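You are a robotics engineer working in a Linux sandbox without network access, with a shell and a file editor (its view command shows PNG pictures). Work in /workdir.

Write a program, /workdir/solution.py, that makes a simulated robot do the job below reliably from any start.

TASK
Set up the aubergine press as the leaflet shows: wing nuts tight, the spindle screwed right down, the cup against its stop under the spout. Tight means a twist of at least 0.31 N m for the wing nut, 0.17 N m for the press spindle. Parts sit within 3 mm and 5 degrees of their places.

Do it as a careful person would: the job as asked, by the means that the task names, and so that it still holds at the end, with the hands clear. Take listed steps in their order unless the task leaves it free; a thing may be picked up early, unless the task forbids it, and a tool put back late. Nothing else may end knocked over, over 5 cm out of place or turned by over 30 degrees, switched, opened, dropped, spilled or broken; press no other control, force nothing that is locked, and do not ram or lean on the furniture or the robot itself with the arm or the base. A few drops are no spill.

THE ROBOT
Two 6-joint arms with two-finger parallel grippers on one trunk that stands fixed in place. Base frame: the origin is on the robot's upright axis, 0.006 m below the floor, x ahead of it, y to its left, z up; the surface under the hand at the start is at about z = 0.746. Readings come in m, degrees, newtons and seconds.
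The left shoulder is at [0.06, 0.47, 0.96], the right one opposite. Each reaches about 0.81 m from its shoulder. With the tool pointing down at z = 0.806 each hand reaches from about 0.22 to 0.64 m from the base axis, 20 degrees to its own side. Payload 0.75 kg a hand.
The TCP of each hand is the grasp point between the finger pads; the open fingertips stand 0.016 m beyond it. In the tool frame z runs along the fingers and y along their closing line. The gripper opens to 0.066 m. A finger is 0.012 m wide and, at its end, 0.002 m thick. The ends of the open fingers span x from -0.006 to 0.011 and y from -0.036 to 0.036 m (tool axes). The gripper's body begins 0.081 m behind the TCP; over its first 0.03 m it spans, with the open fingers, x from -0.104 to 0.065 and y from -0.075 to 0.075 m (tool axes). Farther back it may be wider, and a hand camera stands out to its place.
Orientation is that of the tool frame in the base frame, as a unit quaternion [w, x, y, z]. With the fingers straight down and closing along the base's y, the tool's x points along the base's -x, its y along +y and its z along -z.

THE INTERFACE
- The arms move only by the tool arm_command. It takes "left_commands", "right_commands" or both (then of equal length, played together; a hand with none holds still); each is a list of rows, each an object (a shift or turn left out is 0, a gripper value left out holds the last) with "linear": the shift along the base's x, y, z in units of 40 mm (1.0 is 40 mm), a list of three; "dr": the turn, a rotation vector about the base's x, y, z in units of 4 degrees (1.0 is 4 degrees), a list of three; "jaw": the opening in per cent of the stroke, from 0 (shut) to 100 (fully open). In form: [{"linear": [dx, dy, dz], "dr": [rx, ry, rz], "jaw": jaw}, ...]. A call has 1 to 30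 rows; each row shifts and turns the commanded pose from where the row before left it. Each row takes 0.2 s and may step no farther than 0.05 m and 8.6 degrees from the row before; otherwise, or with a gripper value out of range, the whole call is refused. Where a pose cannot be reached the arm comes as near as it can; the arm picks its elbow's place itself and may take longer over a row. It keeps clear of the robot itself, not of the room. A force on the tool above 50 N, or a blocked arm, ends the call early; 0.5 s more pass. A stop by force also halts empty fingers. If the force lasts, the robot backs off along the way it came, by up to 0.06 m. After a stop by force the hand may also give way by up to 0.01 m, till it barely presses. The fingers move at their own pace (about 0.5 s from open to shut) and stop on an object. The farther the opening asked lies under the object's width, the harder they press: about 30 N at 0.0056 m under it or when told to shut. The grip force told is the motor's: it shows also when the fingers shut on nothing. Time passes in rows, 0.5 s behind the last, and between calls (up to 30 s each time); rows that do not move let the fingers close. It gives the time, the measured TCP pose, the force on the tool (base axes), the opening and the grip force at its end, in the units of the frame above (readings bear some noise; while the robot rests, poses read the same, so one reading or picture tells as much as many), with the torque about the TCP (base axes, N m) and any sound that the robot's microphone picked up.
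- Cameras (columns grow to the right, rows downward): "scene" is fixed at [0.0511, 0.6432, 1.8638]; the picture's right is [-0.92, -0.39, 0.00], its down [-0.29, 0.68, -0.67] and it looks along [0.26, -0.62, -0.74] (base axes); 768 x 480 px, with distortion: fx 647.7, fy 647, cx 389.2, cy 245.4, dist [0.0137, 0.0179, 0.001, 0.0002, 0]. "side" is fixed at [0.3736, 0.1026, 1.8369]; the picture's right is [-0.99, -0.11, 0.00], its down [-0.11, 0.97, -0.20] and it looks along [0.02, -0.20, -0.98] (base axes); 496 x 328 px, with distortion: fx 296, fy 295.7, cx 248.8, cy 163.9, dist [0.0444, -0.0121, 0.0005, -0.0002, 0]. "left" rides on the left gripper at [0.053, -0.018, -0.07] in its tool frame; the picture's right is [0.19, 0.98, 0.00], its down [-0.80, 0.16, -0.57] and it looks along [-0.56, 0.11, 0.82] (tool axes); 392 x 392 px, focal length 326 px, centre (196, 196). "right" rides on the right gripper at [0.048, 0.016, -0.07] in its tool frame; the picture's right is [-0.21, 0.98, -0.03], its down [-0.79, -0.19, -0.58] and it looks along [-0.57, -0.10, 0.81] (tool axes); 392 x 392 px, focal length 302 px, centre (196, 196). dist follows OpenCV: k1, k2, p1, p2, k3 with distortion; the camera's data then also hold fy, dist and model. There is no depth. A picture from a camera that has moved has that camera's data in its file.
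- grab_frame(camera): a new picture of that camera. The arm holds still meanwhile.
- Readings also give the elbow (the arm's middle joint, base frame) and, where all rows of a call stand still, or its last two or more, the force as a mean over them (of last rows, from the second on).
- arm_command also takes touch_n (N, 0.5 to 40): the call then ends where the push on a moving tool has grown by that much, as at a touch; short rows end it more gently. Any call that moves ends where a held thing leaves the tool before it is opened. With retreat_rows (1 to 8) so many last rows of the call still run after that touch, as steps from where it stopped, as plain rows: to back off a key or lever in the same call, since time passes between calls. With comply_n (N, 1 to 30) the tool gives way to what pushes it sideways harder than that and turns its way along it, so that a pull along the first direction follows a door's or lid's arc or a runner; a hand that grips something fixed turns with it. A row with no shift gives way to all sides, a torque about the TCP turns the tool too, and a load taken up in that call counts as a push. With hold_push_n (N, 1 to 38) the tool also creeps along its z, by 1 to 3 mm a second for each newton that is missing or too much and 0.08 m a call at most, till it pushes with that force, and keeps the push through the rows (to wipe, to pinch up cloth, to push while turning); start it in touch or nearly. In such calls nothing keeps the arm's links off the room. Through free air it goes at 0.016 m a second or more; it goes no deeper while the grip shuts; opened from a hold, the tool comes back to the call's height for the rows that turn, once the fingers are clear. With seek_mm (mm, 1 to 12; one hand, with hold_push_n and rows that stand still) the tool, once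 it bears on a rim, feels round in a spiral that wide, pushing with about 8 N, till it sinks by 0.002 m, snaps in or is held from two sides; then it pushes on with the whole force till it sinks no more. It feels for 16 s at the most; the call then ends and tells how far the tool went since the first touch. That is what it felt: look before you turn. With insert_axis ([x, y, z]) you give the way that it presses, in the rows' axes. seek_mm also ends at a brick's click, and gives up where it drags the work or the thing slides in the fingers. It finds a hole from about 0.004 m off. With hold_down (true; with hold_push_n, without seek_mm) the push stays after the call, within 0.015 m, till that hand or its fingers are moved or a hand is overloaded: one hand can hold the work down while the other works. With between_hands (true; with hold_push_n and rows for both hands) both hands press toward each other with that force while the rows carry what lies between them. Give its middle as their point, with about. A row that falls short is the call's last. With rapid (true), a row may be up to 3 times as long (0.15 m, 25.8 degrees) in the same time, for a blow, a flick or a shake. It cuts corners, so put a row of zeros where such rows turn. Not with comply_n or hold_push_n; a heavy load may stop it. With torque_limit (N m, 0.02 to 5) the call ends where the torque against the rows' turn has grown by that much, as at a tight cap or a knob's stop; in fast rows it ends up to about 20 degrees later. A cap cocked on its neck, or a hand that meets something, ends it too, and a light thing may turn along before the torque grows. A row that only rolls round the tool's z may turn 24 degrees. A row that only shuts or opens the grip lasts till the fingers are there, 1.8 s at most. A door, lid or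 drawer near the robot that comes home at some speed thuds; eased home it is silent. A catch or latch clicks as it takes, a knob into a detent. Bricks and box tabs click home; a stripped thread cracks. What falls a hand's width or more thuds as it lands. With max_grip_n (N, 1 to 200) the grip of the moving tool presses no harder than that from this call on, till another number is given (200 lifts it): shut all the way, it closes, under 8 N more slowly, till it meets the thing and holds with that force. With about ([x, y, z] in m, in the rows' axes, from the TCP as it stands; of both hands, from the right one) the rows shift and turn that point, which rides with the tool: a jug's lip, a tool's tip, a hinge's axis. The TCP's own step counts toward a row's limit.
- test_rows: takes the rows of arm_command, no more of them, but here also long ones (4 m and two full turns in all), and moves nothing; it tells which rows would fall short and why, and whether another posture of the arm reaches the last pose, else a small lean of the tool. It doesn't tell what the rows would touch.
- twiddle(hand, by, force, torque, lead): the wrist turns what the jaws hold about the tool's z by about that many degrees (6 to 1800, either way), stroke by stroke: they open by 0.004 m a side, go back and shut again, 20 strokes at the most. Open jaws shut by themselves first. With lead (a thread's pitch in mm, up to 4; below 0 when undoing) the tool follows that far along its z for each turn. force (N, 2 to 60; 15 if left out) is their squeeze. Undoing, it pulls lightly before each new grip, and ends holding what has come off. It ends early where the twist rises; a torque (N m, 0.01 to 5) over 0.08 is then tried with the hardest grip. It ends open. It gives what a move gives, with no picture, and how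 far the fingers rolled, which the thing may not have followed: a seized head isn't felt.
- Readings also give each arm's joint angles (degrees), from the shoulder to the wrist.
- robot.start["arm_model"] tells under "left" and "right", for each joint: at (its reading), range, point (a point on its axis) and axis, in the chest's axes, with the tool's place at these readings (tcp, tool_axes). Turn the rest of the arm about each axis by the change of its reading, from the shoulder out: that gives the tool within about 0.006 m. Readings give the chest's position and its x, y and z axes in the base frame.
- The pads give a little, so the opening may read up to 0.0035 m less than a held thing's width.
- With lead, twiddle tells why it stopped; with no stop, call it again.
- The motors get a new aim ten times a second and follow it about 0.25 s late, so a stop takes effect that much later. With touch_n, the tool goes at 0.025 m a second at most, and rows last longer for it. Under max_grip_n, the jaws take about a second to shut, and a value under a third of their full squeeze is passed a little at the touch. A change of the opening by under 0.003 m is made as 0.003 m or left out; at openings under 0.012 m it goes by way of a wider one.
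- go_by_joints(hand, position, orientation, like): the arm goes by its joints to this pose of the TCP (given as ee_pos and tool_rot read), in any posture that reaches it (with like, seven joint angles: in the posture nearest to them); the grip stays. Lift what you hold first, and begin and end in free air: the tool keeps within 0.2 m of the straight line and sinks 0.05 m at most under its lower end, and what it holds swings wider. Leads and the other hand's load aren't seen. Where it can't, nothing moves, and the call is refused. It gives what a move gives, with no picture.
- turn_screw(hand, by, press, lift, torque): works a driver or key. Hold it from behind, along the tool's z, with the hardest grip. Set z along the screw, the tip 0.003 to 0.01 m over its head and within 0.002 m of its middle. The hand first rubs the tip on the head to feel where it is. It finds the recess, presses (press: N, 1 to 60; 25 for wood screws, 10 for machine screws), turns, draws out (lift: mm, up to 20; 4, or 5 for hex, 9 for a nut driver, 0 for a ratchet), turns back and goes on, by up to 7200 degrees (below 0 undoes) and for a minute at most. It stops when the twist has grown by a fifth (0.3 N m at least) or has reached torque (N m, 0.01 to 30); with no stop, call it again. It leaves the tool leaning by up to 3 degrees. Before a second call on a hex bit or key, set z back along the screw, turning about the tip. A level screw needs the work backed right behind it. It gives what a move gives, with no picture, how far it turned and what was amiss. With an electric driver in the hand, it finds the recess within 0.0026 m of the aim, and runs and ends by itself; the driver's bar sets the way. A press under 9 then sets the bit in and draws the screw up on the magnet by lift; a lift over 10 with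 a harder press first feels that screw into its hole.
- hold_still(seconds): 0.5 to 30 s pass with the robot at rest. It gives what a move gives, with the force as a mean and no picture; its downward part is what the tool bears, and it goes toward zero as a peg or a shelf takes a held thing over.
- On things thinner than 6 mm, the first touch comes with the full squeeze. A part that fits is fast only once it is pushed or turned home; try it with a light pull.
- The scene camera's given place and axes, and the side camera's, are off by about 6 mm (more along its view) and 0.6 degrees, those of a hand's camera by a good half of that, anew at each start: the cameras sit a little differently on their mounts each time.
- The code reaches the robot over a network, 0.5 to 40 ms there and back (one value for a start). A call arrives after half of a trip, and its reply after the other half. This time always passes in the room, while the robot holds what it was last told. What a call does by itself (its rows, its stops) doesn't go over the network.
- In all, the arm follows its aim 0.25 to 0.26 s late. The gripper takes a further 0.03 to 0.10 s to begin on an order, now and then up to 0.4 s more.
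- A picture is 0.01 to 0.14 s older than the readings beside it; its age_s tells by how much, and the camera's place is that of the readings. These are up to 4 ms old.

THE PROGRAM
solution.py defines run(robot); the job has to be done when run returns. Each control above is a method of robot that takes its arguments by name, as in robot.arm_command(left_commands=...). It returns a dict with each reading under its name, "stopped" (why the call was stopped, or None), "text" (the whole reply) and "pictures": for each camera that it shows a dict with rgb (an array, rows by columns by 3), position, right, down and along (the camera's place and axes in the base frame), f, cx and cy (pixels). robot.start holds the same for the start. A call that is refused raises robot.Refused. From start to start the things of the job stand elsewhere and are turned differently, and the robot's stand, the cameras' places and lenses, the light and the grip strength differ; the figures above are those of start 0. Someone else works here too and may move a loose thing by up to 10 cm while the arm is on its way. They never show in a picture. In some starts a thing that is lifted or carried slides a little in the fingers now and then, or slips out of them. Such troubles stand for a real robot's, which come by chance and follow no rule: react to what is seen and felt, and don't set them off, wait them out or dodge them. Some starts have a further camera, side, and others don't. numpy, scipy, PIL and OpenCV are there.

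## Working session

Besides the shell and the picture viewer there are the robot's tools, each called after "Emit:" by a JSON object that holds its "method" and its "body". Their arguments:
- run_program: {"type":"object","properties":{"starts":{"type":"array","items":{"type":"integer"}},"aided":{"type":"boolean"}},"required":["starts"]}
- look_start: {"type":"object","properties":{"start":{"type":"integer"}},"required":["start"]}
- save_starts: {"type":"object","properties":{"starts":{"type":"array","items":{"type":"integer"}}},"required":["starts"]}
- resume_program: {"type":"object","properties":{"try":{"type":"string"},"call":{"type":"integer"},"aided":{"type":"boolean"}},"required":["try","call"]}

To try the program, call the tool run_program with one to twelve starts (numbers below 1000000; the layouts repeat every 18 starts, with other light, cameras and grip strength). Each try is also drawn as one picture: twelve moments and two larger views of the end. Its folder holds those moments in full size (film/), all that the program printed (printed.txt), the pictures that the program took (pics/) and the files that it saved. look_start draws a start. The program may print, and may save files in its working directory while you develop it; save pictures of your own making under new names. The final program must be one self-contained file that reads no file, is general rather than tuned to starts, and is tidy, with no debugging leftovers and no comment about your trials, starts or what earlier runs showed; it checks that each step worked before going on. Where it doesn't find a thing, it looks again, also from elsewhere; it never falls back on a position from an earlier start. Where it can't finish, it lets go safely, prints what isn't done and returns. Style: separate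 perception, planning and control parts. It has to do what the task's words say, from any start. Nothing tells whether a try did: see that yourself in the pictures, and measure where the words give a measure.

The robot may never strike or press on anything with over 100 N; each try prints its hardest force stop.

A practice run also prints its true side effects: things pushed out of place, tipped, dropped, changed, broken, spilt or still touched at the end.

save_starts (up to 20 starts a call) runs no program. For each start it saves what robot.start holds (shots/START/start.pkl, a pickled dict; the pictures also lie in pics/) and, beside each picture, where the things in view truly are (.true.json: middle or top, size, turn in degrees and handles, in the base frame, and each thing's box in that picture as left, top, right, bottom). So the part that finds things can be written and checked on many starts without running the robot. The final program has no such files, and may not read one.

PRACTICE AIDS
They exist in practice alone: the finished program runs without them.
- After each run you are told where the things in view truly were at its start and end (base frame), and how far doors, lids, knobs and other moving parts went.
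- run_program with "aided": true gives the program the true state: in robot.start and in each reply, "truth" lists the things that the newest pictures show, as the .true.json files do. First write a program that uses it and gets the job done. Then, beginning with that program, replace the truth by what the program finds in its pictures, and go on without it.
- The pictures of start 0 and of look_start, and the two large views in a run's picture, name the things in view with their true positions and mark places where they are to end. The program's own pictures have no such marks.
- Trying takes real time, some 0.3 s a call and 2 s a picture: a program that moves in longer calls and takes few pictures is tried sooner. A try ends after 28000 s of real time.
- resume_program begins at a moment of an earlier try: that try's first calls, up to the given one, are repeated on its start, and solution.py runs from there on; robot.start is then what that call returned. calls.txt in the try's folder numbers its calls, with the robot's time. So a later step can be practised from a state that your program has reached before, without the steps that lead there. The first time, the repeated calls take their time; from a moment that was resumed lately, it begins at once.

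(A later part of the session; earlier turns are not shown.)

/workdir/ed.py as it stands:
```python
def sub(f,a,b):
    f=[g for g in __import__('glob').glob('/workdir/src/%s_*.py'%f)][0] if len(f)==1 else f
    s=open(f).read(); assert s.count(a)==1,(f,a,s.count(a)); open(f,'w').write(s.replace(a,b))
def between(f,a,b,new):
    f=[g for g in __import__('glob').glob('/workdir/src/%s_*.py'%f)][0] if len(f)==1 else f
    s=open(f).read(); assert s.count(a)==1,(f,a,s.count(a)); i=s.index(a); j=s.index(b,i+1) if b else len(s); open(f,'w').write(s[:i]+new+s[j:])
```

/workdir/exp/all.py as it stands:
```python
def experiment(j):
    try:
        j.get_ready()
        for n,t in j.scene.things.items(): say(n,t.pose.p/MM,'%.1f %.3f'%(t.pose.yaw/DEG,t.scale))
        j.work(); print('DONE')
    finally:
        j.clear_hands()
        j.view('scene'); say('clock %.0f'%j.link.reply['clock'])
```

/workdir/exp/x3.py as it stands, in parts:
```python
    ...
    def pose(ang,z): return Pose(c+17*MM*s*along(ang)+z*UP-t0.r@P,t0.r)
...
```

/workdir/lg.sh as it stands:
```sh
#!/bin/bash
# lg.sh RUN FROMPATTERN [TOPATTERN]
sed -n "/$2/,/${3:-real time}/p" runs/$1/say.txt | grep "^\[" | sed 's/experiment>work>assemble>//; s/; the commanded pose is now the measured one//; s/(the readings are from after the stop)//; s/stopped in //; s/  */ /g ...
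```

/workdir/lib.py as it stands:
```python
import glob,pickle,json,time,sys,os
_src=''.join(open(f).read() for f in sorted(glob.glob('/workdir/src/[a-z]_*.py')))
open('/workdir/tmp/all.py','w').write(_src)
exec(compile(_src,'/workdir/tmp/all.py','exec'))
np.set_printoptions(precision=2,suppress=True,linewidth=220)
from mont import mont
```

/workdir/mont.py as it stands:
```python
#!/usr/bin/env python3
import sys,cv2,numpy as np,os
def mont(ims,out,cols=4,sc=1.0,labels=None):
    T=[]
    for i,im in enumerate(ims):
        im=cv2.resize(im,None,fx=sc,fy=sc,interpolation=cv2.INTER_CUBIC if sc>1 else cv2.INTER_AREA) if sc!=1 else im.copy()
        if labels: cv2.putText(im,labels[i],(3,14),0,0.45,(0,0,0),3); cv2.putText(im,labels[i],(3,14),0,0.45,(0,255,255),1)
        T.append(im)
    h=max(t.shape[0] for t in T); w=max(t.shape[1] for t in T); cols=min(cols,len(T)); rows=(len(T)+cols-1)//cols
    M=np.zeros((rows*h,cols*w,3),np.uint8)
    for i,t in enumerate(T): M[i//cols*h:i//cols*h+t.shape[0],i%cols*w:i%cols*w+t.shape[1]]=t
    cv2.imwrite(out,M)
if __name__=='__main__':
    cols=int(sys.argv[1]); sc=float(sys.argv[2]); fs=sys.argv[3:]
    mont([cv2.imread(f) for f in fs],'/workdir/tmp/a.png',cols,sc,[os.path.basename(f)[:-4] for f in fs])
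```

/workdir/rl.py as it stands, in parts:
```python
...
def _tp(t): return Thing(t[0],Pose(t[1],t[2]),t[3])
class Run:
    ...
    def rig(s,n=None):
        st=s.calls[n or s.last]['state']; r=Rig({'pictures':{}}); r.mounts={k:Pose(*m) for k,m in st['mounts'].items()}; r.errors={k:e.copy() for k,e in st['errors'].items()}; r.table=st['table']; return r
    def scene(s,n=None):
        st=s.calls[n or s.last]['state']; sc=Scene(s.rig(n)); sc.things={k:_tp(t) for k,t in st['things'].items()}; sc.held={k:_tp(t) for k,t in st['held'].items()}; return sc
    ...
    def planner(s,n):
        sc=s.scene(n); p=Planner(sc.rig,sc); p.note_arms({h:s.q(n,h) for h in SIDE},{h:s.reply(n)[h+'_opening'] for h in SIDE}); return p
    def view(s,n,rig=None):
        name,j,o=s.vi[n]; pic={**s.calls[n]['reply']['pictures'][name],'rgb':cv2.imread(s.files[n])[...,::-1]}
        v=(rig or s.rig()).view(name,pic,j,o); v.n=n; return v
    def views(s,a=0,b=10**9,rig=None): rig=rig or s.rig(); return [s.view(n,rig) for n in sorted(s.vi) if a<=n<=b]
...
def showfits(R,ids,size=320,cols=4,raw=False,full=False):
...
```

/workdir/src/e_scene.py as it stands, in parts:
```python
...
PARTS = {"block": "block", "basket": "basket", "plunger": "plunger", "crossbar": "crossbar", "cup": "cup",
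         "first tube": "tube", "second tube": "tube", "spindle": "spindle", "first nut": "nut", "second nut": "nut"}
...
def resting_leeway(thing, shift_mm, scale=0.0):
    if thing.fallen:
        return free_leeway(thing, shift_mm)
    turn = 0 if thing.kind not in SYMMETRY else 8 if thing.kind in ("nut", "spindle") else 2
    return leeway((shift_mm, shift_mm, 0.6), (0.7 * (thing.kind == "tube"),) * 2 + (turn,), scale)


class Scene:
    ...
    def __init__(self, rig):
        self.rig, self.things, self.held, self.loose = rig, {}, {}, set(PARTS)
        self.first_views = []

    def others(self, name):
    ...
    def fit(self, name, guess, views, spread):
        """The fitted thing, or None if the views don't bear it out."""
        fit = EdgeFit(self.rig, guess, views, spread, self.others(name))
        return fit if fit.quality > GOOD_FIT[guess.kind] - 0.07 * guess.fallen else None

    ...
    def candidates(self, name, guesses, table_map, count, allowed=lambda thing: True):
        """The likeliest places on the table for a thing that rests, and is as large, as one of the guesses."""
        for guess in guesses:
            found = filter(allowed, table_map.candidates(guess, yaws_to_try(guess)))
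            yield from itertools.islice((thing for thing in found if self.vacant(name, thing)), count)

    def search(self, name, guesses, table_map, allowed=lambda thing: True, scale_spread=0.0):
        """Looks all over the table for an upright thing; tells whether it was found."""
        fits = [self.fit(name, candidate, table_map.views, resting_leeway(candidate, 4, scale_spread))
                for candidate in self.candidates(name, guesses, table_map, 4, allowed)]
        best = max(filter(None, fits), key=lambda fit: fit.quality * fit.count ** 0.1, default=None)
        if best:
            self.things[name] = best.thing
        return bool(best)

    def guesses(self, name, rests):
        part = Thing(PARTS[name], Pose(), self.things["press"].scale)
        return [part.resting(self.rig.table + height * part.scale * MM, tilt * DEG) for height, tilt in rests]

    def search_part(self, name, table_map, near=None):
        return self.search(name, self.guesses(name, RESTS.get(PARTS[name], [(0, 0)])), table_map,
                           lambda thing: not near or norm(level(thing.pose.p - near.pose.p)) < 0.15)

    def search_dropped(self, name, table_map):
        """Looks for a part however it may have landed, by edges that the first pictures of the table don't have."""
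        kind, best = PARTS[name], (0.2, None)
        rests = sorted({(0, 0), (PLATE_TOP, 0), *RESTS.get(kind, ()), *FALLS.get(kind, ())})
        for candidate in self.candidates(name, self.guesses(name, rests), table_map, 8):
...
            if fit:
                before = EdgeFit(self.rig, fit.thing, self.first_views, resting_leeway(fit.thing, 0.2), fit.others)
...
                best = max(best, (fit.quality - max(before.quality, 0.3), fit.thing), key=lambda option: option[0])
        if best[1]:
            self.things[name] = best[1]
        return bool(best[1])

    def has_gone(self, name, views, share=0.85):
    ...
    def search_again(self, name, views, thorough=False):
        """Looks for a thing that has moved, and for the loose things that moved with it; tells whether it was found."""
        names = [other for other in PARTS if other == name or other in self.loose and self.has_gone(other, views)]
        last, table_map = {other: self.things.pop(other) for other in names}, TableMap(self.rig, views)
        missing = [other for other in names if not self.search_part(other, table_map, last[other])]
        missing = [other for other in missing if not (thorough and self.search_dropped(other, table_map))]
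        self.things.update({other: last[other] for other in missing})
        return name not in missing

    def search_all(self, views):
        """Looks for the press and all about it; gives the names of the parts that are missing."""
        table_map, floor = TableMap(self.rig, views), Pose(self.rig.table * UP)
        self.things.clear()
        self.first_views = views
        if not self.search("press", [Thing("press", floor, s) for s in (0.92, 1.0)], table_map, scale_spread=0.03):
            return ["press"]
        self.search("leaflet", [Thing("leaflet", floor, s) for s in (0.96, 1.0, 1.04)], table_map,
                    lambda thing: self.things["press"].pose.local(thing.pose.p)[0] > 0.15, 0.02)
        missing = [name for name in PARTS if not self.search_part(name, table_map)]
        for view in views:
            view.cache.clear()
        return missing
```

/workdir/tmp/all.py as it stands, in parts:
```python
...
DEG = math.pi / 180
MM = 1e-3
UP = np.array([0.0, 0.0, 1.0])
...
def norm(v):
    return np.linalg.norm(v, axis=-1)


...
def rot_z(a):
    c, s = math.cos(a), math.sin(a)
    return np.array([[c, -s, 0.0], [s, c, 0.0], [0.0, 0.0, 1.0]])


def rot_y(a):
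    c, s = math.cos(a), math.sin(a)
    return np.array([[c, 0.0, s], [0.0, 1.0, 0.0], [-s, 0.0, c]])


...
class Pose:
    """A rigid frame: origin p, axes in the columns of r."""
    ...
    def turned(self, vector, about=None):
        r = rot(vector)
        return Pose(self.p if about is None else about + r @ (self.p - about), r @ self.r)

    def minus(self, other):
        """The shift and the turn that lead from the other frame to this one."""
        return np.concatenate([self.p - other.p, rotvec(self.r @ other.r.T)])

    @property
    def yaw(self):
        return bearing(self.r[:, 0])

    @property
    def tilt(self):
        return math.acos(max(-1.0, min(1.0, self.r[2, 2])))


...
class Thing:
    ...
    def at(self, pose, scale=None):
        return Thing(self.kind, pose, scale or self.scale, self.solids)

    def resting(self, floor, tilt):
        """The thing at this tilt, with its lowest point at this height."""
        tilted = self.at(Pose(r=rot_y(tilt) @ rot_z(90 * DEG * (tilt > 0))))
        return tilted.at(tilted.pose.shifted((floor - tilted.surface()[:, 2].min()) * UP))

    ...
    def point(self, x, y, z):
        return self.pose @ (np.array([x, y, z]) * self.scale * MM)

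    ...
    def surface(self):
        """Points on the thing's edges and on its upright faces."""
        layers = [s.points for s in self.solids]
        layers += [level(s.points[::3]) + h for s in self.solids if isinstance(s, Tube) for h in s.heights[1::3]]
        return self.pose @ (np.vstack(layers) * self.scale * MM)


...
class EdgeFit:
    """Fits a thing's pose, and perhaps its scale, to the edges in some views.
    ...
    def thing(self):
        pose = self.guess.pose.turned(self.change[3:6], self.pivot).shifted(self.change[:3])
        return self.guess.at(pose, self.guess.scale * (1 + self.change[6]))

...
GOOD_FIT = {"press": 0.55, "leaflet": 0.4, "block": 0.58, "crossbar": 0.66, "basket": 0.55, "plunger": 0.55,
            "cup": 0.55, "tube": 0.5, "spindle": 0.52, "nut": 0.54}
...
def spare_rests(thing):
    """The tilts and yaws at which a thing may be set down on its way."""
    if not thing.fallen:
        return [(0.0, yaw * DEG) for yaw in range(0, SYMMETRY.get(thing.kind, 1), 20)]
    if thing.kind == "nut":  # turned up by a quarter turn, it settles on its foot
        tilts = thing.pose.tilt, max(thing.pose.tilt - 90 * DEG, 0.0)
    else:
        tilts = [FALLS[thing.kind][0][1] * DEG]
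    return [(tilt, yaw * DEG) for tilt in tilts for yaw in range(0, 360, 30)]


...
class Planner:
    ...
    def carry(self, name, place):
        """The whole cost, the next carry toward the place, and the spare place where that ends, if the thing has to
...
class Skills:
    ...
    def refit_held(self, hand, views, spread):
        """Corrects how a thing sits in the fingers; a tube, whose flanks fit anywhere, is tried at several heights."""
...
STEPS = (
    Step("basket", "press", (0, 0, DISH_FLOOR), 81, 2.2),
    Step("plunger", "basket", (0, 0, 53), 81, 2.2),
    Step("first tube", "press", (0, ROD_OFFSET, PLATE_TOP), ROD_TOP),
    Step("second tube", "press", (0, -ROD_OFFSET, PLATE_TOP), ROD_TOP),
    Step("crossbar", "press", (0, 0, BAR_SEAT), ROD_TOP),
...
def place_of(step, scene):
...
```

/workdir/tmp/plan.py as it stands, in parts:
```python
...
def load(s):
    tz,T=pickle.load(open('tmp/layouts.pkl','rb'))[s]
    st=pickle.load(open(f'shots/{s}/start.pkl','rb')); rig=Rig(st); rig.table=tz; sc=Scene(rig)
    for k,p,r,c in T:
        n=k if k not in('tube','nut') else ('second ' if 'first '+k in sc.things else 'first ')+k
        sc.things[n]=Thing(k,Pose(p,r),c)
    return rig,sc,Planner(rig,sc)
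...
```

```bash
cd /workdir && cat > tmp/t.py <<'EOF'
from rl import *
import collections
for d in sorted(glob.glob('runs/03[0256789]_*')):
    if not os.path.exists(d+'/log.pkl'): continue
    L=pickle.load(open(d+'/log.pkl','rb')); F=L['fits']; C={c['n']:c for c in L['calls']}
    n0=F[0]['n']; first={}; out=[]
    for f in F:
        if len(f['views'])>=4 and abs(f['spread'][0]-0.004)<1e-5 and f['n'] in C:
            for nm,t in C[f['n']]['state']['things'].items():
                if norm(t[1]-f['thing'][1])<1e-9:
                    if nm not in first: first[nm]=f['quality']
                    else: out.append('%s[%d] %.2f/%.2f=%.2f'%(t[0],f['n'],f['quality'],first[nm],f['quality']/first[nm]))
    if out: print(d[5:],' '.join(out))
EOF
./py tmp/t.py
```

```text
030_start39 tube[59] 0.82/0.82=1.00 nut[59] 0.70/0.70=1.00 nut[718] 0.77/0.70=1.10
030_start40 tube[59] 0.84/0.84=1.00 nut[59] 0.78/0.78=1.00 basket[116] 0.82/0.84=0.98 plunger[283] 0.87/0.90=0.97
030_start45 nut[59] 0.71/0.71=1.00 spindle[1111] 0.71/0.84=0.85
030_start47 nut[59] 0.78/0.78=1.00
030_start48 nut[59] 0.77/0.77=1.00 cup[1521] 0.90/0.92=0.98
030_start49 nut[59] 0.66/0.66=1.00
030_start50 tube[59] 0.84/0.84=1.00 nut[59] 0.73/0.73=1.00 plunger[176] 0.86/0.91=0.95
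030_start51 nut[59] 0.75/0.75=1.00 basket[123] 0.74/0.83=0.89 tube[294] 0.76/0.84=0.91
032_start54 nut[59] 0.74/0.74=1.00 basket[72] 0.81/0.84=0.96
032_start55 nut[59] 0.67/0.67=1.00
032_start58 tube[59] 0.81/0.81=1.00 nut[59] 0.67/0.67=1.00 nut[446] 0.68/0.70=0.97
032_start60 nut[59] 0.76/0.76=1.00 crossbar[339] 0.91/0.90=1.01 nut[799] 0.79/0.76=1.04
032_start64 nut[58] 0.70/0.70=1.00
032_start65 nut[59] 0.75/0.75=1.00
032_start68 nut[58] 0.72/0.72=1.00 nut[726] 0.73/0.72=1.01
032_start71 nut[59] 0.79/0.79=1.00
035_start1 nut[58] 0.76/0.76=1.00 tube[189] 0.87/0.87=1.00 crossbar[299] 0.91/0.88=1.03
035_start10 nut[59] 0.73/0.73=1.00
035_start12 nut[59] 0.74/0.74=1.00 tube[151] 0.81/0.80=1.01
035_start2 nut[60] 0.69/0.69=1.00 tube[91] 0.87/0.79=1.11
035_start5 nut[59] 0.73/0.73=1.00 tube[149] 0.79/0.82=0.97 crossbar[222] 0.87/0.90=0.97
035_start8 nut[59] 0.76/0.76=1.00
035_start9 nut[59] 0.76/0.76=1.00 spindle[478] 0.66/0.78=0.85 spindle[490] 0.70/0.78=0.89 spindle[502] 0.68/0.78=0.87 spindle[514] 0.69/0.78=0.88 spindle[526] 0.67/0.78=0.86 spindle[538] 0.69/0.78=0.88 spindle[550] 0.68/0.78=0.87 spindle[562] 0.68/0.78=0.87 spindle[574] 0.67/0.78=0.86 spindle[586] 0.68/0.78=0.88 spindle[598] 0.67/0.78=0.85 spindle[610] 0.68/0.78=0.87 spindle[622] 0.69/0.78=0.88 spindle[634] 0.68/0.78=0.87
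036_start27 nut[59] 0.77/0.77=1.00
036_start29 nut[59] 0.71/0.71=1.00 spindle[1173] 0.79/0.81=0.97
036_start30 nut[59] 0.77/0.77=1.00 basket[85] 0.78/0.82=0.95 spindle[1157] 0.67/0.84=0.79
036_start31 nut[58] 0.75/0.75=1.00
036_start32 nut[59] 0.75/0.75=1.00 plunger[198] 0.86/0.88=0.98
036_start33 nut[59] 0.78/0.78=1.00 basket[71] 0.83/0.87=0.95 tube[252] 0.74/0.81=0.92
036_start36 nut[58] 0.73/0.73=1.00 crossbar[342] 0.87/0.85=1.02 crossbar[376] 0.87/0.85=1.02
036_start37 nut[58] 0.72/0.72=1.00 spindle[1137] 0.61/0.81=0.75
038_start0 nut[61] 0.71/0.71=1.00
038_start1 nut[60] 0.76/0.76=1.00 nut[93] 0.74/0.73=1.01 nut[125] 0.74/0.73=1.00 nut[1051] 0.63/0.73=0.86
038_start2 nut[62] 0.69/0.69=1.00
038_start3 tube[61] 0.82/0.82=1.00 nut[61] 0.74/0.74=1.00 nut[153] 0.59/0.74=0.79
038_start4 nut[61] 0.78/0.78=1.00 nut[93] 0.79/0.78=1.01 nut[127] 0.77/0.78=0.99 nut[162] 0.74/0.78=0.95 nut[290] 0.75/0.79=0.96 nut[323] 0.75/0.79=0.95 nut[356] 0.75/0.79=0.95
038_start5 nut[61] 0.73/0.73=1.00 nut[295] 0.75/0.73=1.03 nut[327] 0.70/0.73=0.96 nut[343] 0.73/0.73=1.00 nut[378] 0.73/0.73=1.00
038_start6 nut[61] 0.75/0.75=1.00 nut[93] 0.75/0.75=1.00 nut[127] 0.72/0.75=0.96 nut[161] 0.72/0.75=0.96 nut[246] 0.75/0.76=1.00 nut[278] 0.76/0.76=1.00 nut[311] 0.73/0.76=0.97
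038_start7 nut[61] 0.71/0.71=1.00 nut[93] 0.76/0.71=1.06 nut[195] 0.56/0.71=0.79
039_start1 nut[60] 0.77/0.77=1.00 nut[150] 0.61/0.73=0.84 nut[220] 0.61/0.73=0.83
039_start10 nut[61] 0.72/0.72=1.00
039_start2 nut[62] 0.70/0.70=1.00 nut[93] 0.73/0.70=1.05 nut[131] 0.71/0.70=1.02
039_start3 tube[61] 0.81/0.81=1.00 nut[61] 0.73/0.73=1.00 nut[77] 0.76/0.73=1.04 nut[114] 0.83/0.73=1.13 nut[149] 0.76/0.73=1.04 nut[180] 0.82/0.73=1.11
039_start6 nut[61] 0.75/0.75=1.00 nut[336] 0.55/0.75=0.74
039_start8 nut[61] 0.77/0.77=1.00 nut[94] 0.77/0.77=1.00 nut[286] 0.72/0.80=0.89
039_start9 nut[61] 0.75/0.75=1.00 nut[98] 0.58/0.75=0.77 nut[132] 0.80/0.75=1.06 nut[163] 0.77/0.75=1.03 nut[198] 0.72/0.75=0.96 nut[304] 0.58/0.76=0.77
```

```bash
cd /workdir && cat > tmp/e.py <<'EOF'
from ed import *
between('b', '    def resting(', '    @property\n    def fallen', '''    def resting(self, floor, tilt=None):
        """The thing at this tilt, or as it is turned now, with its lowest point at this height."""
        axes = self.pose.r if tilt is None else rot_y(tilt) @ rot_z(90 * DEG * (tilt > 0))
        return self.at(Pose((floor - self.at(Pose(r=axes)).surface()[:, 2].min()) * UP, axes))

''')
sub('f', "tilts = thing.pose.tilt, max(", "tilts = None, max(")
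sub('f', "The tilts and yaws at which a thing may be set down on its way.", "The tilts (None: as it lies) and turns with which a thing may be set down on its way.")
sub('e', "        self.first_views = []\n", "        self.first_views, self.first_quality = [], {}\n")
between('e', '    def search(self', '    def guesses(', '''    def search(self, name, guesses, table_map, allowed=lambda thing: True, scale_spread=0.0):
        """Looks all over the table for an upright thing; tells how well it was found, 0 for not at all."""
        fits = [self.fit(name, candidate, table_map.views, resting_leeway(candidate, 4, scale_spread))
                for candidate in self.candidates(name, guesses, table_map, 4, allowed)]
        best = max(filter(None, fits), key=lambda fit: fit.quality * fit.count ** 0.1, default=None)
        if best is None:
            return 0.0
        self.things[name] = best.thing
        return best.quality

''')
between('e', '        missing = [other for other in names if not self.search_part', '    def search_all', '''        quality = {other: self.search_part(other, table_map, last[other]) for other in names}
        doubtful = [other for other in names if quality[other] < 0.88 * self.first_quality[other]]
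        for other in doubtful if thorough else ():
            self.search_dropped(other, table_map)
        found = name in self.things if thorough else name not in doubtful
        self.things.update({other: last[other] for other in names if other not in self.things})
        return found

''')
sub('e', """        missing = [name for name in PARTS if not self.search_part(name, table_map)]
""", """        self.first_quality = {name: self.search_part(name, table_map) for name in PARTS}
""")
sub('e', "        return missing\n", "        return [name for name in PARTS if name not in self.things]\n")
sub('e', """            self.things[name] = best[1]
        return bool(best[1])
""", """            self.things[name] = best[1]
""")
EOF
PYTHONPATH=. python3 tmp/e.py; sed -n '/    def search(self/,$p' src/e_scene.py; cat > tmp/t.py <<'EOF'
from rl import *
import lib
lib.say=lambda *a:None
for d,a,b,name in (('039_start1',84,150,'first nut'),('039_start6',268,336,'second nut'),('039_start2',297,364,'second nut')):
    R=Run(d); sc=R.scene(a); rig=sc.rig; sc.first_views=R.views(0,60,rig); sc.first_quality={n:0.73 for n in PARTS}
    V=R.views(a+1,b,rig); V=V[-26:]
    t0=time.time(); print(sc.search_again(name,V,True),time.time()-t0); t=sc.things[name]; print(t.point(0,0,11.2)/MM,t.pose.tilt/DEG,t.pose.r[2,0]/DEG)
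p=R.planner(364); st=STEPS[6]; cost,leg,spare=p.carry(st.name,place_of(st,p.scene)); print(cost,leg.hold.grip,leg.goal.tilt/DEG,bool(spare))
EOF
./py tmp/t.py
```

```text
    def search(self, name, guesses, table_map, allowed=lambda thing: True, scale_spread=0.0):
        """Looks all over the table for an upright thing; tells how well it was found, 0 for not at all."""
        fits = [self.fit(name, candidate, table_map.views, resting_leeway(candidate, 4, scale_spread))
                for candidate in self.candidates(name, guesses, table_map, 4, allowed)]
        best = max(filter(None, fits), key=lambda fit: fit.quality * fit.count ** 0.1, default=None)
        if best is None:
            return 0.0
        self.things[name] = best.thing
        return best.quality

    def guesses(self, name, rests):
        part = Thing(PARTS[name], Pose(), self.things["press"].scale)
        return [part.resting(self.rig.table + height * part.scale * MM, tilt * DEG) for height, tilt in rests]

    def search_part(self, name, table_map, near=None):
        return self.search(name, self.guesses(name, RESTS.get(PARTS[name], [(0, 0)])), table_map,
                           lambda thing: not near or norm(level(thing.pose.p - near.pose.p)) < 0.15)

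    def search_dropped(self, name, table_map):
        """Looks for a part however it may have landed, by edges that the first pictures of the table don't have."""
        kind, best = PARTS[name], (0.2, None)
        rests = sorted({(0, 0), (PLATE_TOP, 0), *RESTS.get(kind, ()), *FALLS.get(kind, ())})
        for candidate in self.candidates(name, self.guesses(name, rests), table_map, 8):
            fit = self.fit(name, candidate, table_map.views, free_leeway(candidate, 5))
            fit = fit and self.fit(name, fit.thing, table_map.views, free_leeway(candidate, 2))
            if fit:
                before = EdgeFit(self.rig, fit.thing, self.first_views, resting_leeway(fit.thing, 0.2), fit.others)
                say("dropped?", fit.thing.surface().mean(0) / MM, "tilt %.0f q%.2f n%d before %.2f" % (fit.thing.pose.tilt / DEG, fit.quality, fit.count, before.quality))
                best = max(best, (fit.quality - max(before.quality, 0.3), fit.thing), key=lambda option: option[0])
        if best[1]:
            self.things[name] = best[1]

    def has_gone(self, name, views, share=0.85):
        """Whether the views show the thing's place well, but not the thing."""
        fit = EdgeFit(self.rig, self.things[name], views, resting_leeway(self.things[name], 2), self.others(name))
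        return fit.count > 100 and fit.quality < share * GOOD_FIT[PARTS[name]]

    def search_again(self, name, views, thorough=False):
        """Looks for a thing that has moved, and for the loose things that moved with it; tells whether it was found."""
        names = [other for other in PARTS if other == name or other in self.loose and self.has_gone(other, views)]
        last, table_map = {other: self.things.pop(other) for other in names}, TableMap(self.rig, views)
        quality = {other: self.search_part(other, table_map, last[other]) for other in names}
        doubtful = [other for other in names if quality[other] < 0.88 * self.first_quality[other]]
        for other in doubtful if thorough else ():
            self.search_dropped(other, table_map)
        found = name in self.things if thorough else name not in doubtful
        self.things.update({other: last[other] for other in names if other not in self.things})
        return found

    def search_all(self, views):
        """Looks for the press and all about it; gives the names of the parts that are missing."""
        table_map, floor = TableMap(self.rig, views), Pose(self.rig.table * UP)
        self.things.clear()
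        self.first_views = views
        if not self.search("press", [Thing("press", floor, s) for s in (0.92, 1.0)], table_map, scale_spread=0.03):
            return ["press"]
        self.search("leaflet", [Thing("leaflet", floor, s) for s in (0.96, 1.0, 1.04)], table_map,
                    lambda thing: self.things["press"].pose.local(thing.pose.p)[0] > 0.15, 0.02)
        self.first_quality = {name: self.search_part(name, table_map) for name in PARTS}
        for view in views:
            view.cache.clear()
        return [name for name in PARTS if name not in self.things]
True 20.123010396957397
[553.56 407.22 755.11] 118.39652777377668 0.051804067963153226
True 21.513221263885498
[593.72 264.06 743.91] 117.92838690535069 0.2611050138992838
True 21.20357322692871
[551.49 355.98 751.03] 89.79874749013067 -15.29179212124028
4.797281571085616 Grip(point=(0, 0, 14.5), turn=109, pad=8.5, width=46, cost=0.0, play=14, least_lean=0) 89.79874749013067 True
```

```bash
cd /workdir && cat > tmp/e.py <<'EOF'
from ed import *
between('e', '        for other in doubtful if thorough', '    def search_all', '''        if thorough:
            for other in doubtful:
                self.search_dropped(other, table_map)
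        elif name in doubtful:
            self.things.pop(name, None)
        missing = [other for other in names if other not in self.things]
        self.things.update({other: last[other] for other in missing})
        return name not in missing

''')
EOF
PYTHONPATH=. python3 tmp/e.py; ./lg.sh 036_start27 "===== first nut" "STANCE" | cut -c1-170 | head -120
```

```text
[464] ===== first nut clock 880
[464] deal [3.26 2.88]
[464] LEG first nut right 1.26 lean 46 cant 0 ((0, 0, 8.5), 0)
[467] fit#164 nut [467] q0.77 n128 d [-0.45 -1.53 0.64] [ 0. -0. 0.16]
[467] fit#165 nut [467] q0.40 n136 d [-0.08 -0.59 0.05] [-0. 0. 2.34]
[467] fit#166 nut [467] q0.39 n135 d [-0.08 -0.49 -0.19] [ 0. 0. 14.55]
[467] fit#167 nut [467] q0.32 n135 d [-1.49 -0.03 -0.19] [-0. 0. 6.18]
[469] fit#168 nut [467, 469] q0.81 n237 d [-0. 0.88 -0.69] [-0. -0. -0.02]
[469] fit#169 nut [467, 469] q0.37 n260 d [ 0.14 0.93 -0.84] [-0. -0. 1.44]
[469] fit#170 nut [467, 469] q0.34 n239 d [ 0.05 1.02 -0.9 ] [-0. -0. 4.92]
[469] fit#171 nut [467, 469] q0.31 n268 d [-0.49 0.58 -0.4 ] [-0. -0. 5.34]
[473] fit#172 nut [473] q0.71 n117 d [-0.61 -0.05 -0.3 ] [-0. -0. -0.46]
[475] opening 16.3 for 17.3
[476] load 0.0 [0.428, 0.13, 0.787] yaw -136.0 tilt 1 z [0.776, 0.798]
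[477] fit#173 nut right [477] q0.69 n101 d [ 1.17 0.25 -0.29] [ 0.84 -0.88 -0.78]
[486] fit#174 press [480, 482, 484] q0.58 n72 d [0.29 0.09 0.87] [ 0. -0. 0.08]
[486] fit#175 nut right [480, 482, 484] q0.70 n200 d [-0.95 -0.35 0.85] [-0.68 0.58 0.07]
[496] left 0.6 [0.559, -0.038, 0.948] yaw -119.0 tilt 4 z [0.935, 0.961]
[498] engage -40 risen 5.4 [0.559, -0.038, 0.954] yaw -159.0 tilt 5 z [0.941, 0.967] 0.0154
[510] fit#176 press [504, 506, 508] q0.60 n69 d [ 0.31 -0.42 -0.06] [-0. 0. -0.03]
[510] fit#177 nut right [504, 506, 508] q0.54 n174 d [ 1.02 6.45 -2.78] [ 0.96 -1.32 2.94]
[518] left 1.3 [0.567, -0.041, 0.947] yaw -117.0 tilt 3 z [0.935, 0.959]
[520] engage -40 risen 8.3 [0.563, -0.044, 0.956] yaw -156.0 tilt 3 z [0.943, 0.968] 0.0154
[532] fit#178 press [526, 528, 530] q0.62 n69 d [-0.87 1.06 1. ] [ 0. -0. 0.1]
[532] fit#179 nut right [526, 528, 530] q0.59 n170 d [-0.13 0.35 -0.59] [ 0.81 1.51 -0.54]
[541] left 0.8 [0.566, -0.04, 0.947] yaw -117.0 tilt 4 z [0.935, 0.96]
[543] engage -45 risen 5.1 [0.561, -0.043, 0.953] yaw -161.0 tilt 5 z [0.94, 0.966] 0.0154
[555] fit#180 press [549, 551, 553] q0.69 n110 d [ 0.22 0.09 -0.41] [ 0. -0. 0.]
[555] fit#181 nut right [549, 551, 553] q0.55 n149 d [0.79 0.11 0.17] [-0.64 0.65 -0.55]
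[565] left 0.5 [0.566, -0.04, 0.947] yaw -118.0 tilt 5 z [0.934, 0.96]
[566] righted from 1.0 to 0.1 [0.566, -0.041, 0.947] yaw -118.0 tilt 5 z [0.934, 0.961]
[568] engage -45 risen 6.6 [0.561, -0.044, 0.954] yaw -162.0 tilt 6 z [0.941, 0.968] 0.0154
[571] MISHAP the first nut does not go into its seat
[580] fit#182 nut right [575, 577, 579] q0.41 n87 d [-3.79 2.79 -0.75] [-1.41 0.29 2.35]
[580] fit#183 nut right [575, 577, 579] q0.48 n65 d [-5.24 5.49 -1.66] [ 6.05 1.16 -4.63]
[588] fit#184 nut right [583, 585, 587] q0.38 n153 d [ 1.76 -0.21 -0.68] [-1.09 -0.95 1.94]
[588] fit#185 nut right [583, 585, 587] q0.25 n114 d [ 0.94 -11.19 -10.44] [6.29 6. 8.58]
[596] fit#186 nut right [591, 593, 595] q0.43 n77 d [-3.4 3.47 -0.66] [-0.6 0.24 2.23]
[596] fit#187 nut right [591, 593, 595] q0.48 n77 d [-4.2 3.71 -0.67] [-1.45 0.5 0.05]
[604] fit#188 nut right [599, 601, 603] q0.45 n120 d [-1.16 -0.13 0.19] [ 0.02 -0.11 0.79]
[604] fit#189 nut right [599, 601, 603] q0.44 n68 d [-5.22 5.1 -1.28] [ 2.82 -0.26 -5.7 ]
[622] LEG first nut right 1.18 lean 40 cant 0 ((0, 0, 8.5), 0)
[625] fit#190 nut [625] q0.75 n139 d [ 6.33 -3.81 -0.43] [-0. -0. 23.63]
[625] fit#191 nut [625] q0.51 n137 d [ 6.3 -3.8 -0.44] [ 0. 0. -1.42]
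[625] fit#192 nut [625] q0.35 n135 d [ 6.22 -4.51 -0.07] [0. 0. 4.34]
[625] fit#193 nut [625] q0.30 n128 d [-2.55 1.19 0.13] [ 0. 0. -10.54]
[627] fit#194 nut [625, 627] q0.79 n245 d [-0. 0.74 -0.87] [-0. -0. -0.06]
[627] fit#195 nut [625, 627] q0.40 n243 d [ 0.08 0.69 -0.75] [ -0. 0. -13.95]
[627] fit#196 nut [625, 627] q0.41 n229 d [-0.09 0.48 -0.55] [-0. -0. 8.73]
[627] fit#197 nut [625, 627] q0.33 n273 d [-0.37 0.44 -0.84] [-0. -0. 1.83]
[631] fit#198 nut [631] q0.75 n125 d [-0.28 0.43 -1. ] [-0. 0. 0.38]
[636] opening 16.1 for 17.3
[637] load 0.3 [0.435, 0.13, 0.787] yaw -112.0 tilt 0 z [0.776, 0.798]
[638] fit#199 nut right [638] q0.76 n100 d [0.61 0.16 0.12] [ 0.08 2.53 -0.22]
[648] fit#200 press [641, 643, 646] q0.48 n54 d [ 0.55 -1.17 -1.59] [-0. -0. 0.16]
[648] fit#201 nut right [641, 643, 646] q0.65 n180 d [-0.93 -0.31 2.13] [ 0.32 -2.19 -0.65]
[658] left -2.1 [0.559, -0.038, 0.947] yaw -131.0 tilt 0 z [0.936, 0.958]
[660] engage -45 risen 0.4 [0.559, -0.038, 0.947] yaw -175.0 tilt 0 z [0.936, 0.958] 0.0163
[671] fit#202 press [669, 671] q0.40 n10 d [ 0.39 -1.38 -0.04] [ 0. 0. -0.1]
[671] fit#203 nut [669, 671] q0.79 n253 d [-0.6 -1.07 0.07] [ 0.09 -0.58 0.22]
[671] fit#204 nut [669, 671] q0.41 n269 d [-3.64 1.73 0.34] [ 0.14 -0.17 -6.09]
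[671] fit#205 nut [669, 671] q0.43 n259 d [-0.34 -0.76 -0.44] [-0.03 2.25 0.76]
[671] fit#206 nut [669, 671] q0.41 n269 d [-0.66 -1.05 0.33] [ 0.9 -0.39 0.85]
[671] fit#207 nut [669, 671] q0.79 n250 d [-0.6 -1.07 0.08] [ 0.09 -0.68 0.21]
[671] fit#208 nut [669, 671] q0.42 n259 d [-1.29 -1.1 0.6 ] [ 2. 2.55 14.58]
[671] fit#209 nut [669, 671] q0.44 n259 d [-0.68 -0.83 -0.07] [2.15 0.64 8.75]
[671] fit#210 nut [669, 671] q0.45 n264 d [-2.29 -2.28 2.16] [-3.34 -3.63 -5.78]
[671] CHECK first nut [-0.6 -1.07 -1.62] tilt 0.6 [0.559, -0.038, 0.947] yaw -175.0 tilt 0 z [0.936, 0.958]
[671] STANCE right [42. 40.82] 41
```

```bash
cd /workdir && cat > tmp/t.py <<'EOF'
from rl import *
R=Run('036_start27'); showfits(R,[175,177,179,182],size=260,cols=6,raw=True)
EOF
./py tmp/t.py
```

```text
(no output)
```

View /workdir/tmp/a.png

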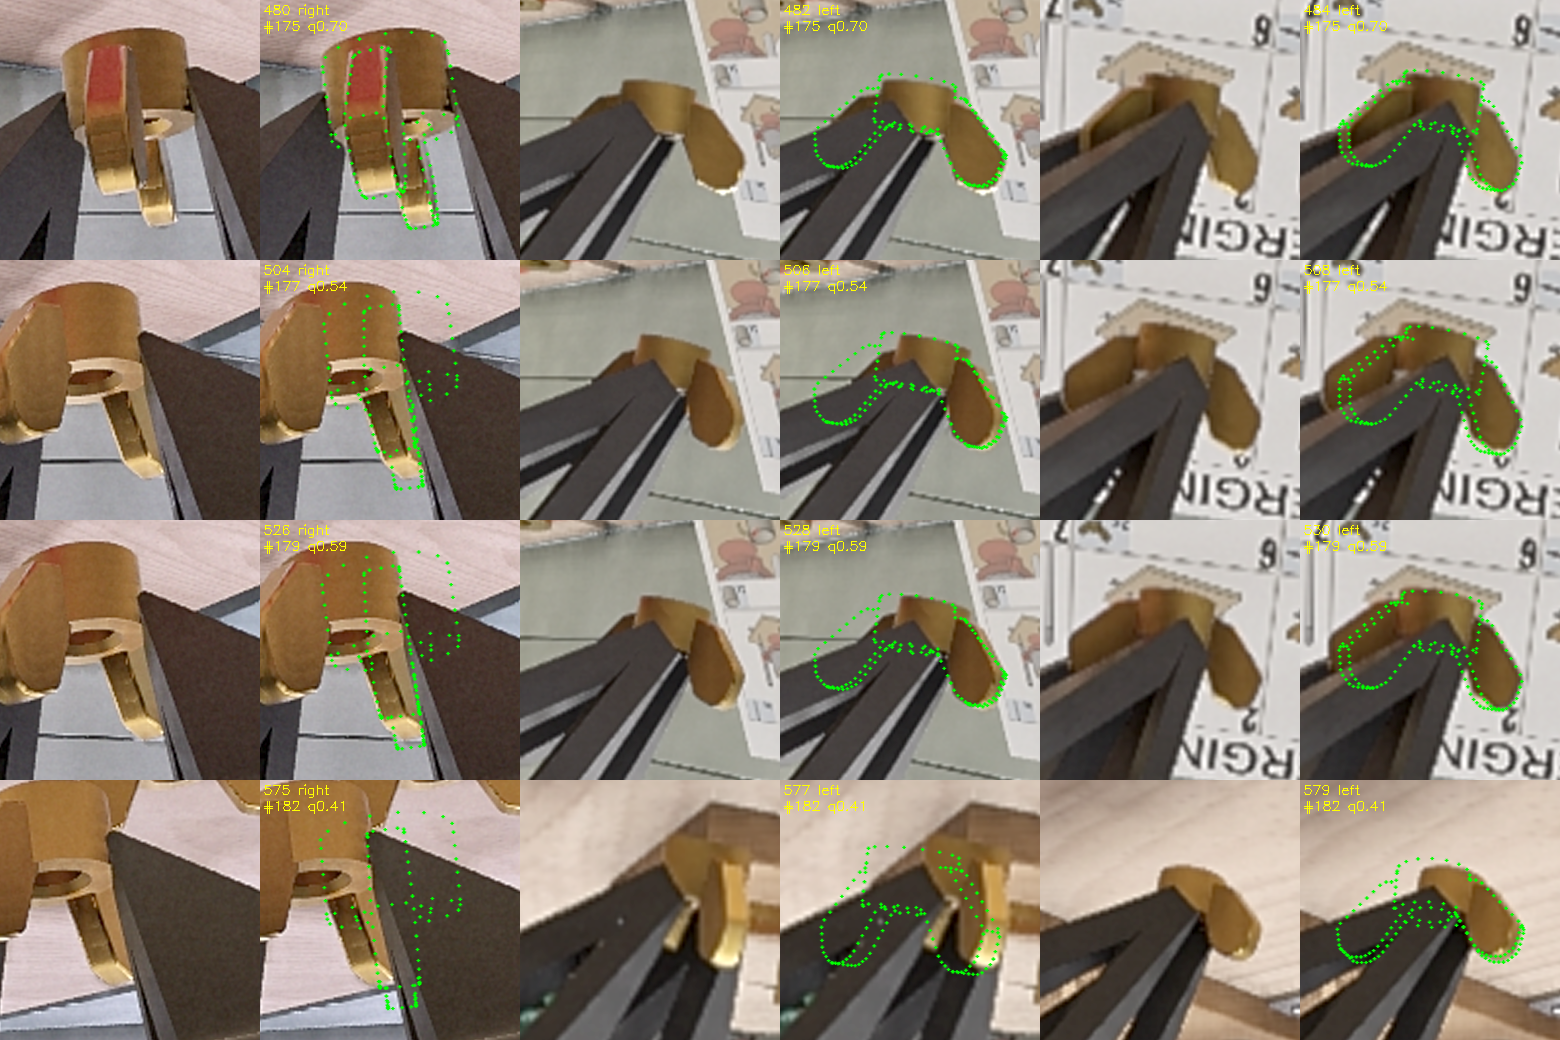

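```bash
cd /workdir && cat > tmp/e.py <<'EOF'
from ed import *
between('h', '    def refit_held(', '        if fit.quality > 0.9 * GOOD_FIT', '''    def refit_held(self, hand, views, spread):
        """Corrects how a thing sits in the fingers; a tube is tried at several heights, a nut at several turns."""
        held, others = self.scene.held[hand], self.scene.others(None)
        slips = itertools.product(range(-10, 26, 5) if held.kind == "tube" else (0,),
                                  range(-24, 25, 12) if held.kind == "nut" else (0,))
        fits = [(EdgeFit(self.rig, held.at(held.pose @ Pose(-slid * MM * UP, rot_z(turn * DEG))), views, spread,
                         others, hand), 0.06 * (abs(slid) > 5) + 0.02 * bool(turn)) for slid, turn in slips]
        fit, _ = max(fits, key=lambda option: option[0].quality - option[1])
''')
EOF
PYTHONPATH=. python3 tmp/e.py; cat > tmp/t.py <<'EOF'
from rl import *
import lib
from rl import _tp
class S: pass
for d in sorted(glob.glob('runs/03[26]_*')):
    R=Run(os.path.basename(d)); out=[]
    for i,f in enumerate(R.fits):
        if f['hand'] and f['guess'][0]=='nut' and f['spread'][0]<0.003:
            s=S(); s.rig=R.rig(f['n']); s.scene=R.scene(f['n']); g=_tp(f['guess']); s.scene.held[f['hand']]=g
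            ok=Skills.refit_held(s,f['hand'],[R.view(n,s.rig) for n in f['views']],f['spread']); t=s.scene.held[f['hand']]; o=_tp(f['thing'])
            m=t.pose.minus(o.pose); out.append('%.1f/%.0f'%(norm(m[:3])/MM,norm(m[3:])/DEG)+('' if ok else '!'))
            if len(out)>5: break
    print(d,' '.join(out),flush=True)
EOF
./py tmp/t.py
```

```text
runs/032_start54 0.0/0 0.0/0 0.0/0 0.0/0 0.0/0 0.0/0
runs/032_start55 0.0/0 0.0/0 0.0/0 0.0/0 0.0/0 1.0/2
runs/032_start58 0.0/0 0.0/0 0.0/0 0.0/0 0.0/0 0.0/0
runs/032_start60 0.0/0 0.0/0 0.0/0 0.0/0 0.0/0 0.0/0
runs/032_start64 0.0/0 0.0/0 0.0/0 0.0/0 0.0/0 0.0/0
runs/032_start65 0.0/0 0.0/0 0.0/0 0.0/0 0.0/0 0.0/0
runs/032_start68 0.0/0 0.0/0 0.0/0 0.0/0 0.0/0
runs/032_start71 0.0/0 0.0/0 2.1/3 0.0/0 0.0/0 0.0/0
runs/036_start27 0.0/0 0.0/0 6.8/28 7.5/26 7.7/24 11.6/25
runs/036_start29 0.0/0 0.0/0 0.0/0 0.0/0 0.0/0 0.0/0
runs/036_start30 0.0/0 0.0/0 0.0/0 0.0/0 0.0/0 0.0/0
runs/036_start31 0.0/0 0.0/0 0.0/0 0.0/0 0.0/0 0.0/0
runs/036_start32 0.0/0 0.0/0 0.0/0 0.0/0 0.0/0 0.0/0
runs/036_start33 0.0/0 0.0/0 0.0/0 0.0/0 0.0/0 0.0/0
runs/036_start36 0.0/0 0.0/0 0.0/0 0.0/0
runs/036_start37 0.0/0 0.0/0 0.0/0 0.0/0 0.0/0 0.0/0
```

```bash
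cd /workdir && sed -i 's/0.02 \* bool(turn)/0.04 * bool(turn)/' src/h_job.py && ./py tmp/t.py | grep -v "^[^ ]*\( 0.0/0\)*$"; python3 build.py final && cp solution.py final_v34.py && rm -rf src_v34 && cp -r src src_v34
```

```text
runs/032_start55 0.0/0 0.0/0 0.0/0 0.0/0 0.0/0 1.0/2
runs/036_start27 0.0/0 0.0/0 6.8/28 0.0/0 0.0/0 11.6/25
ATTR? {'pt', 'detectAndCompute', '_replace'}
unused set()
long []
```

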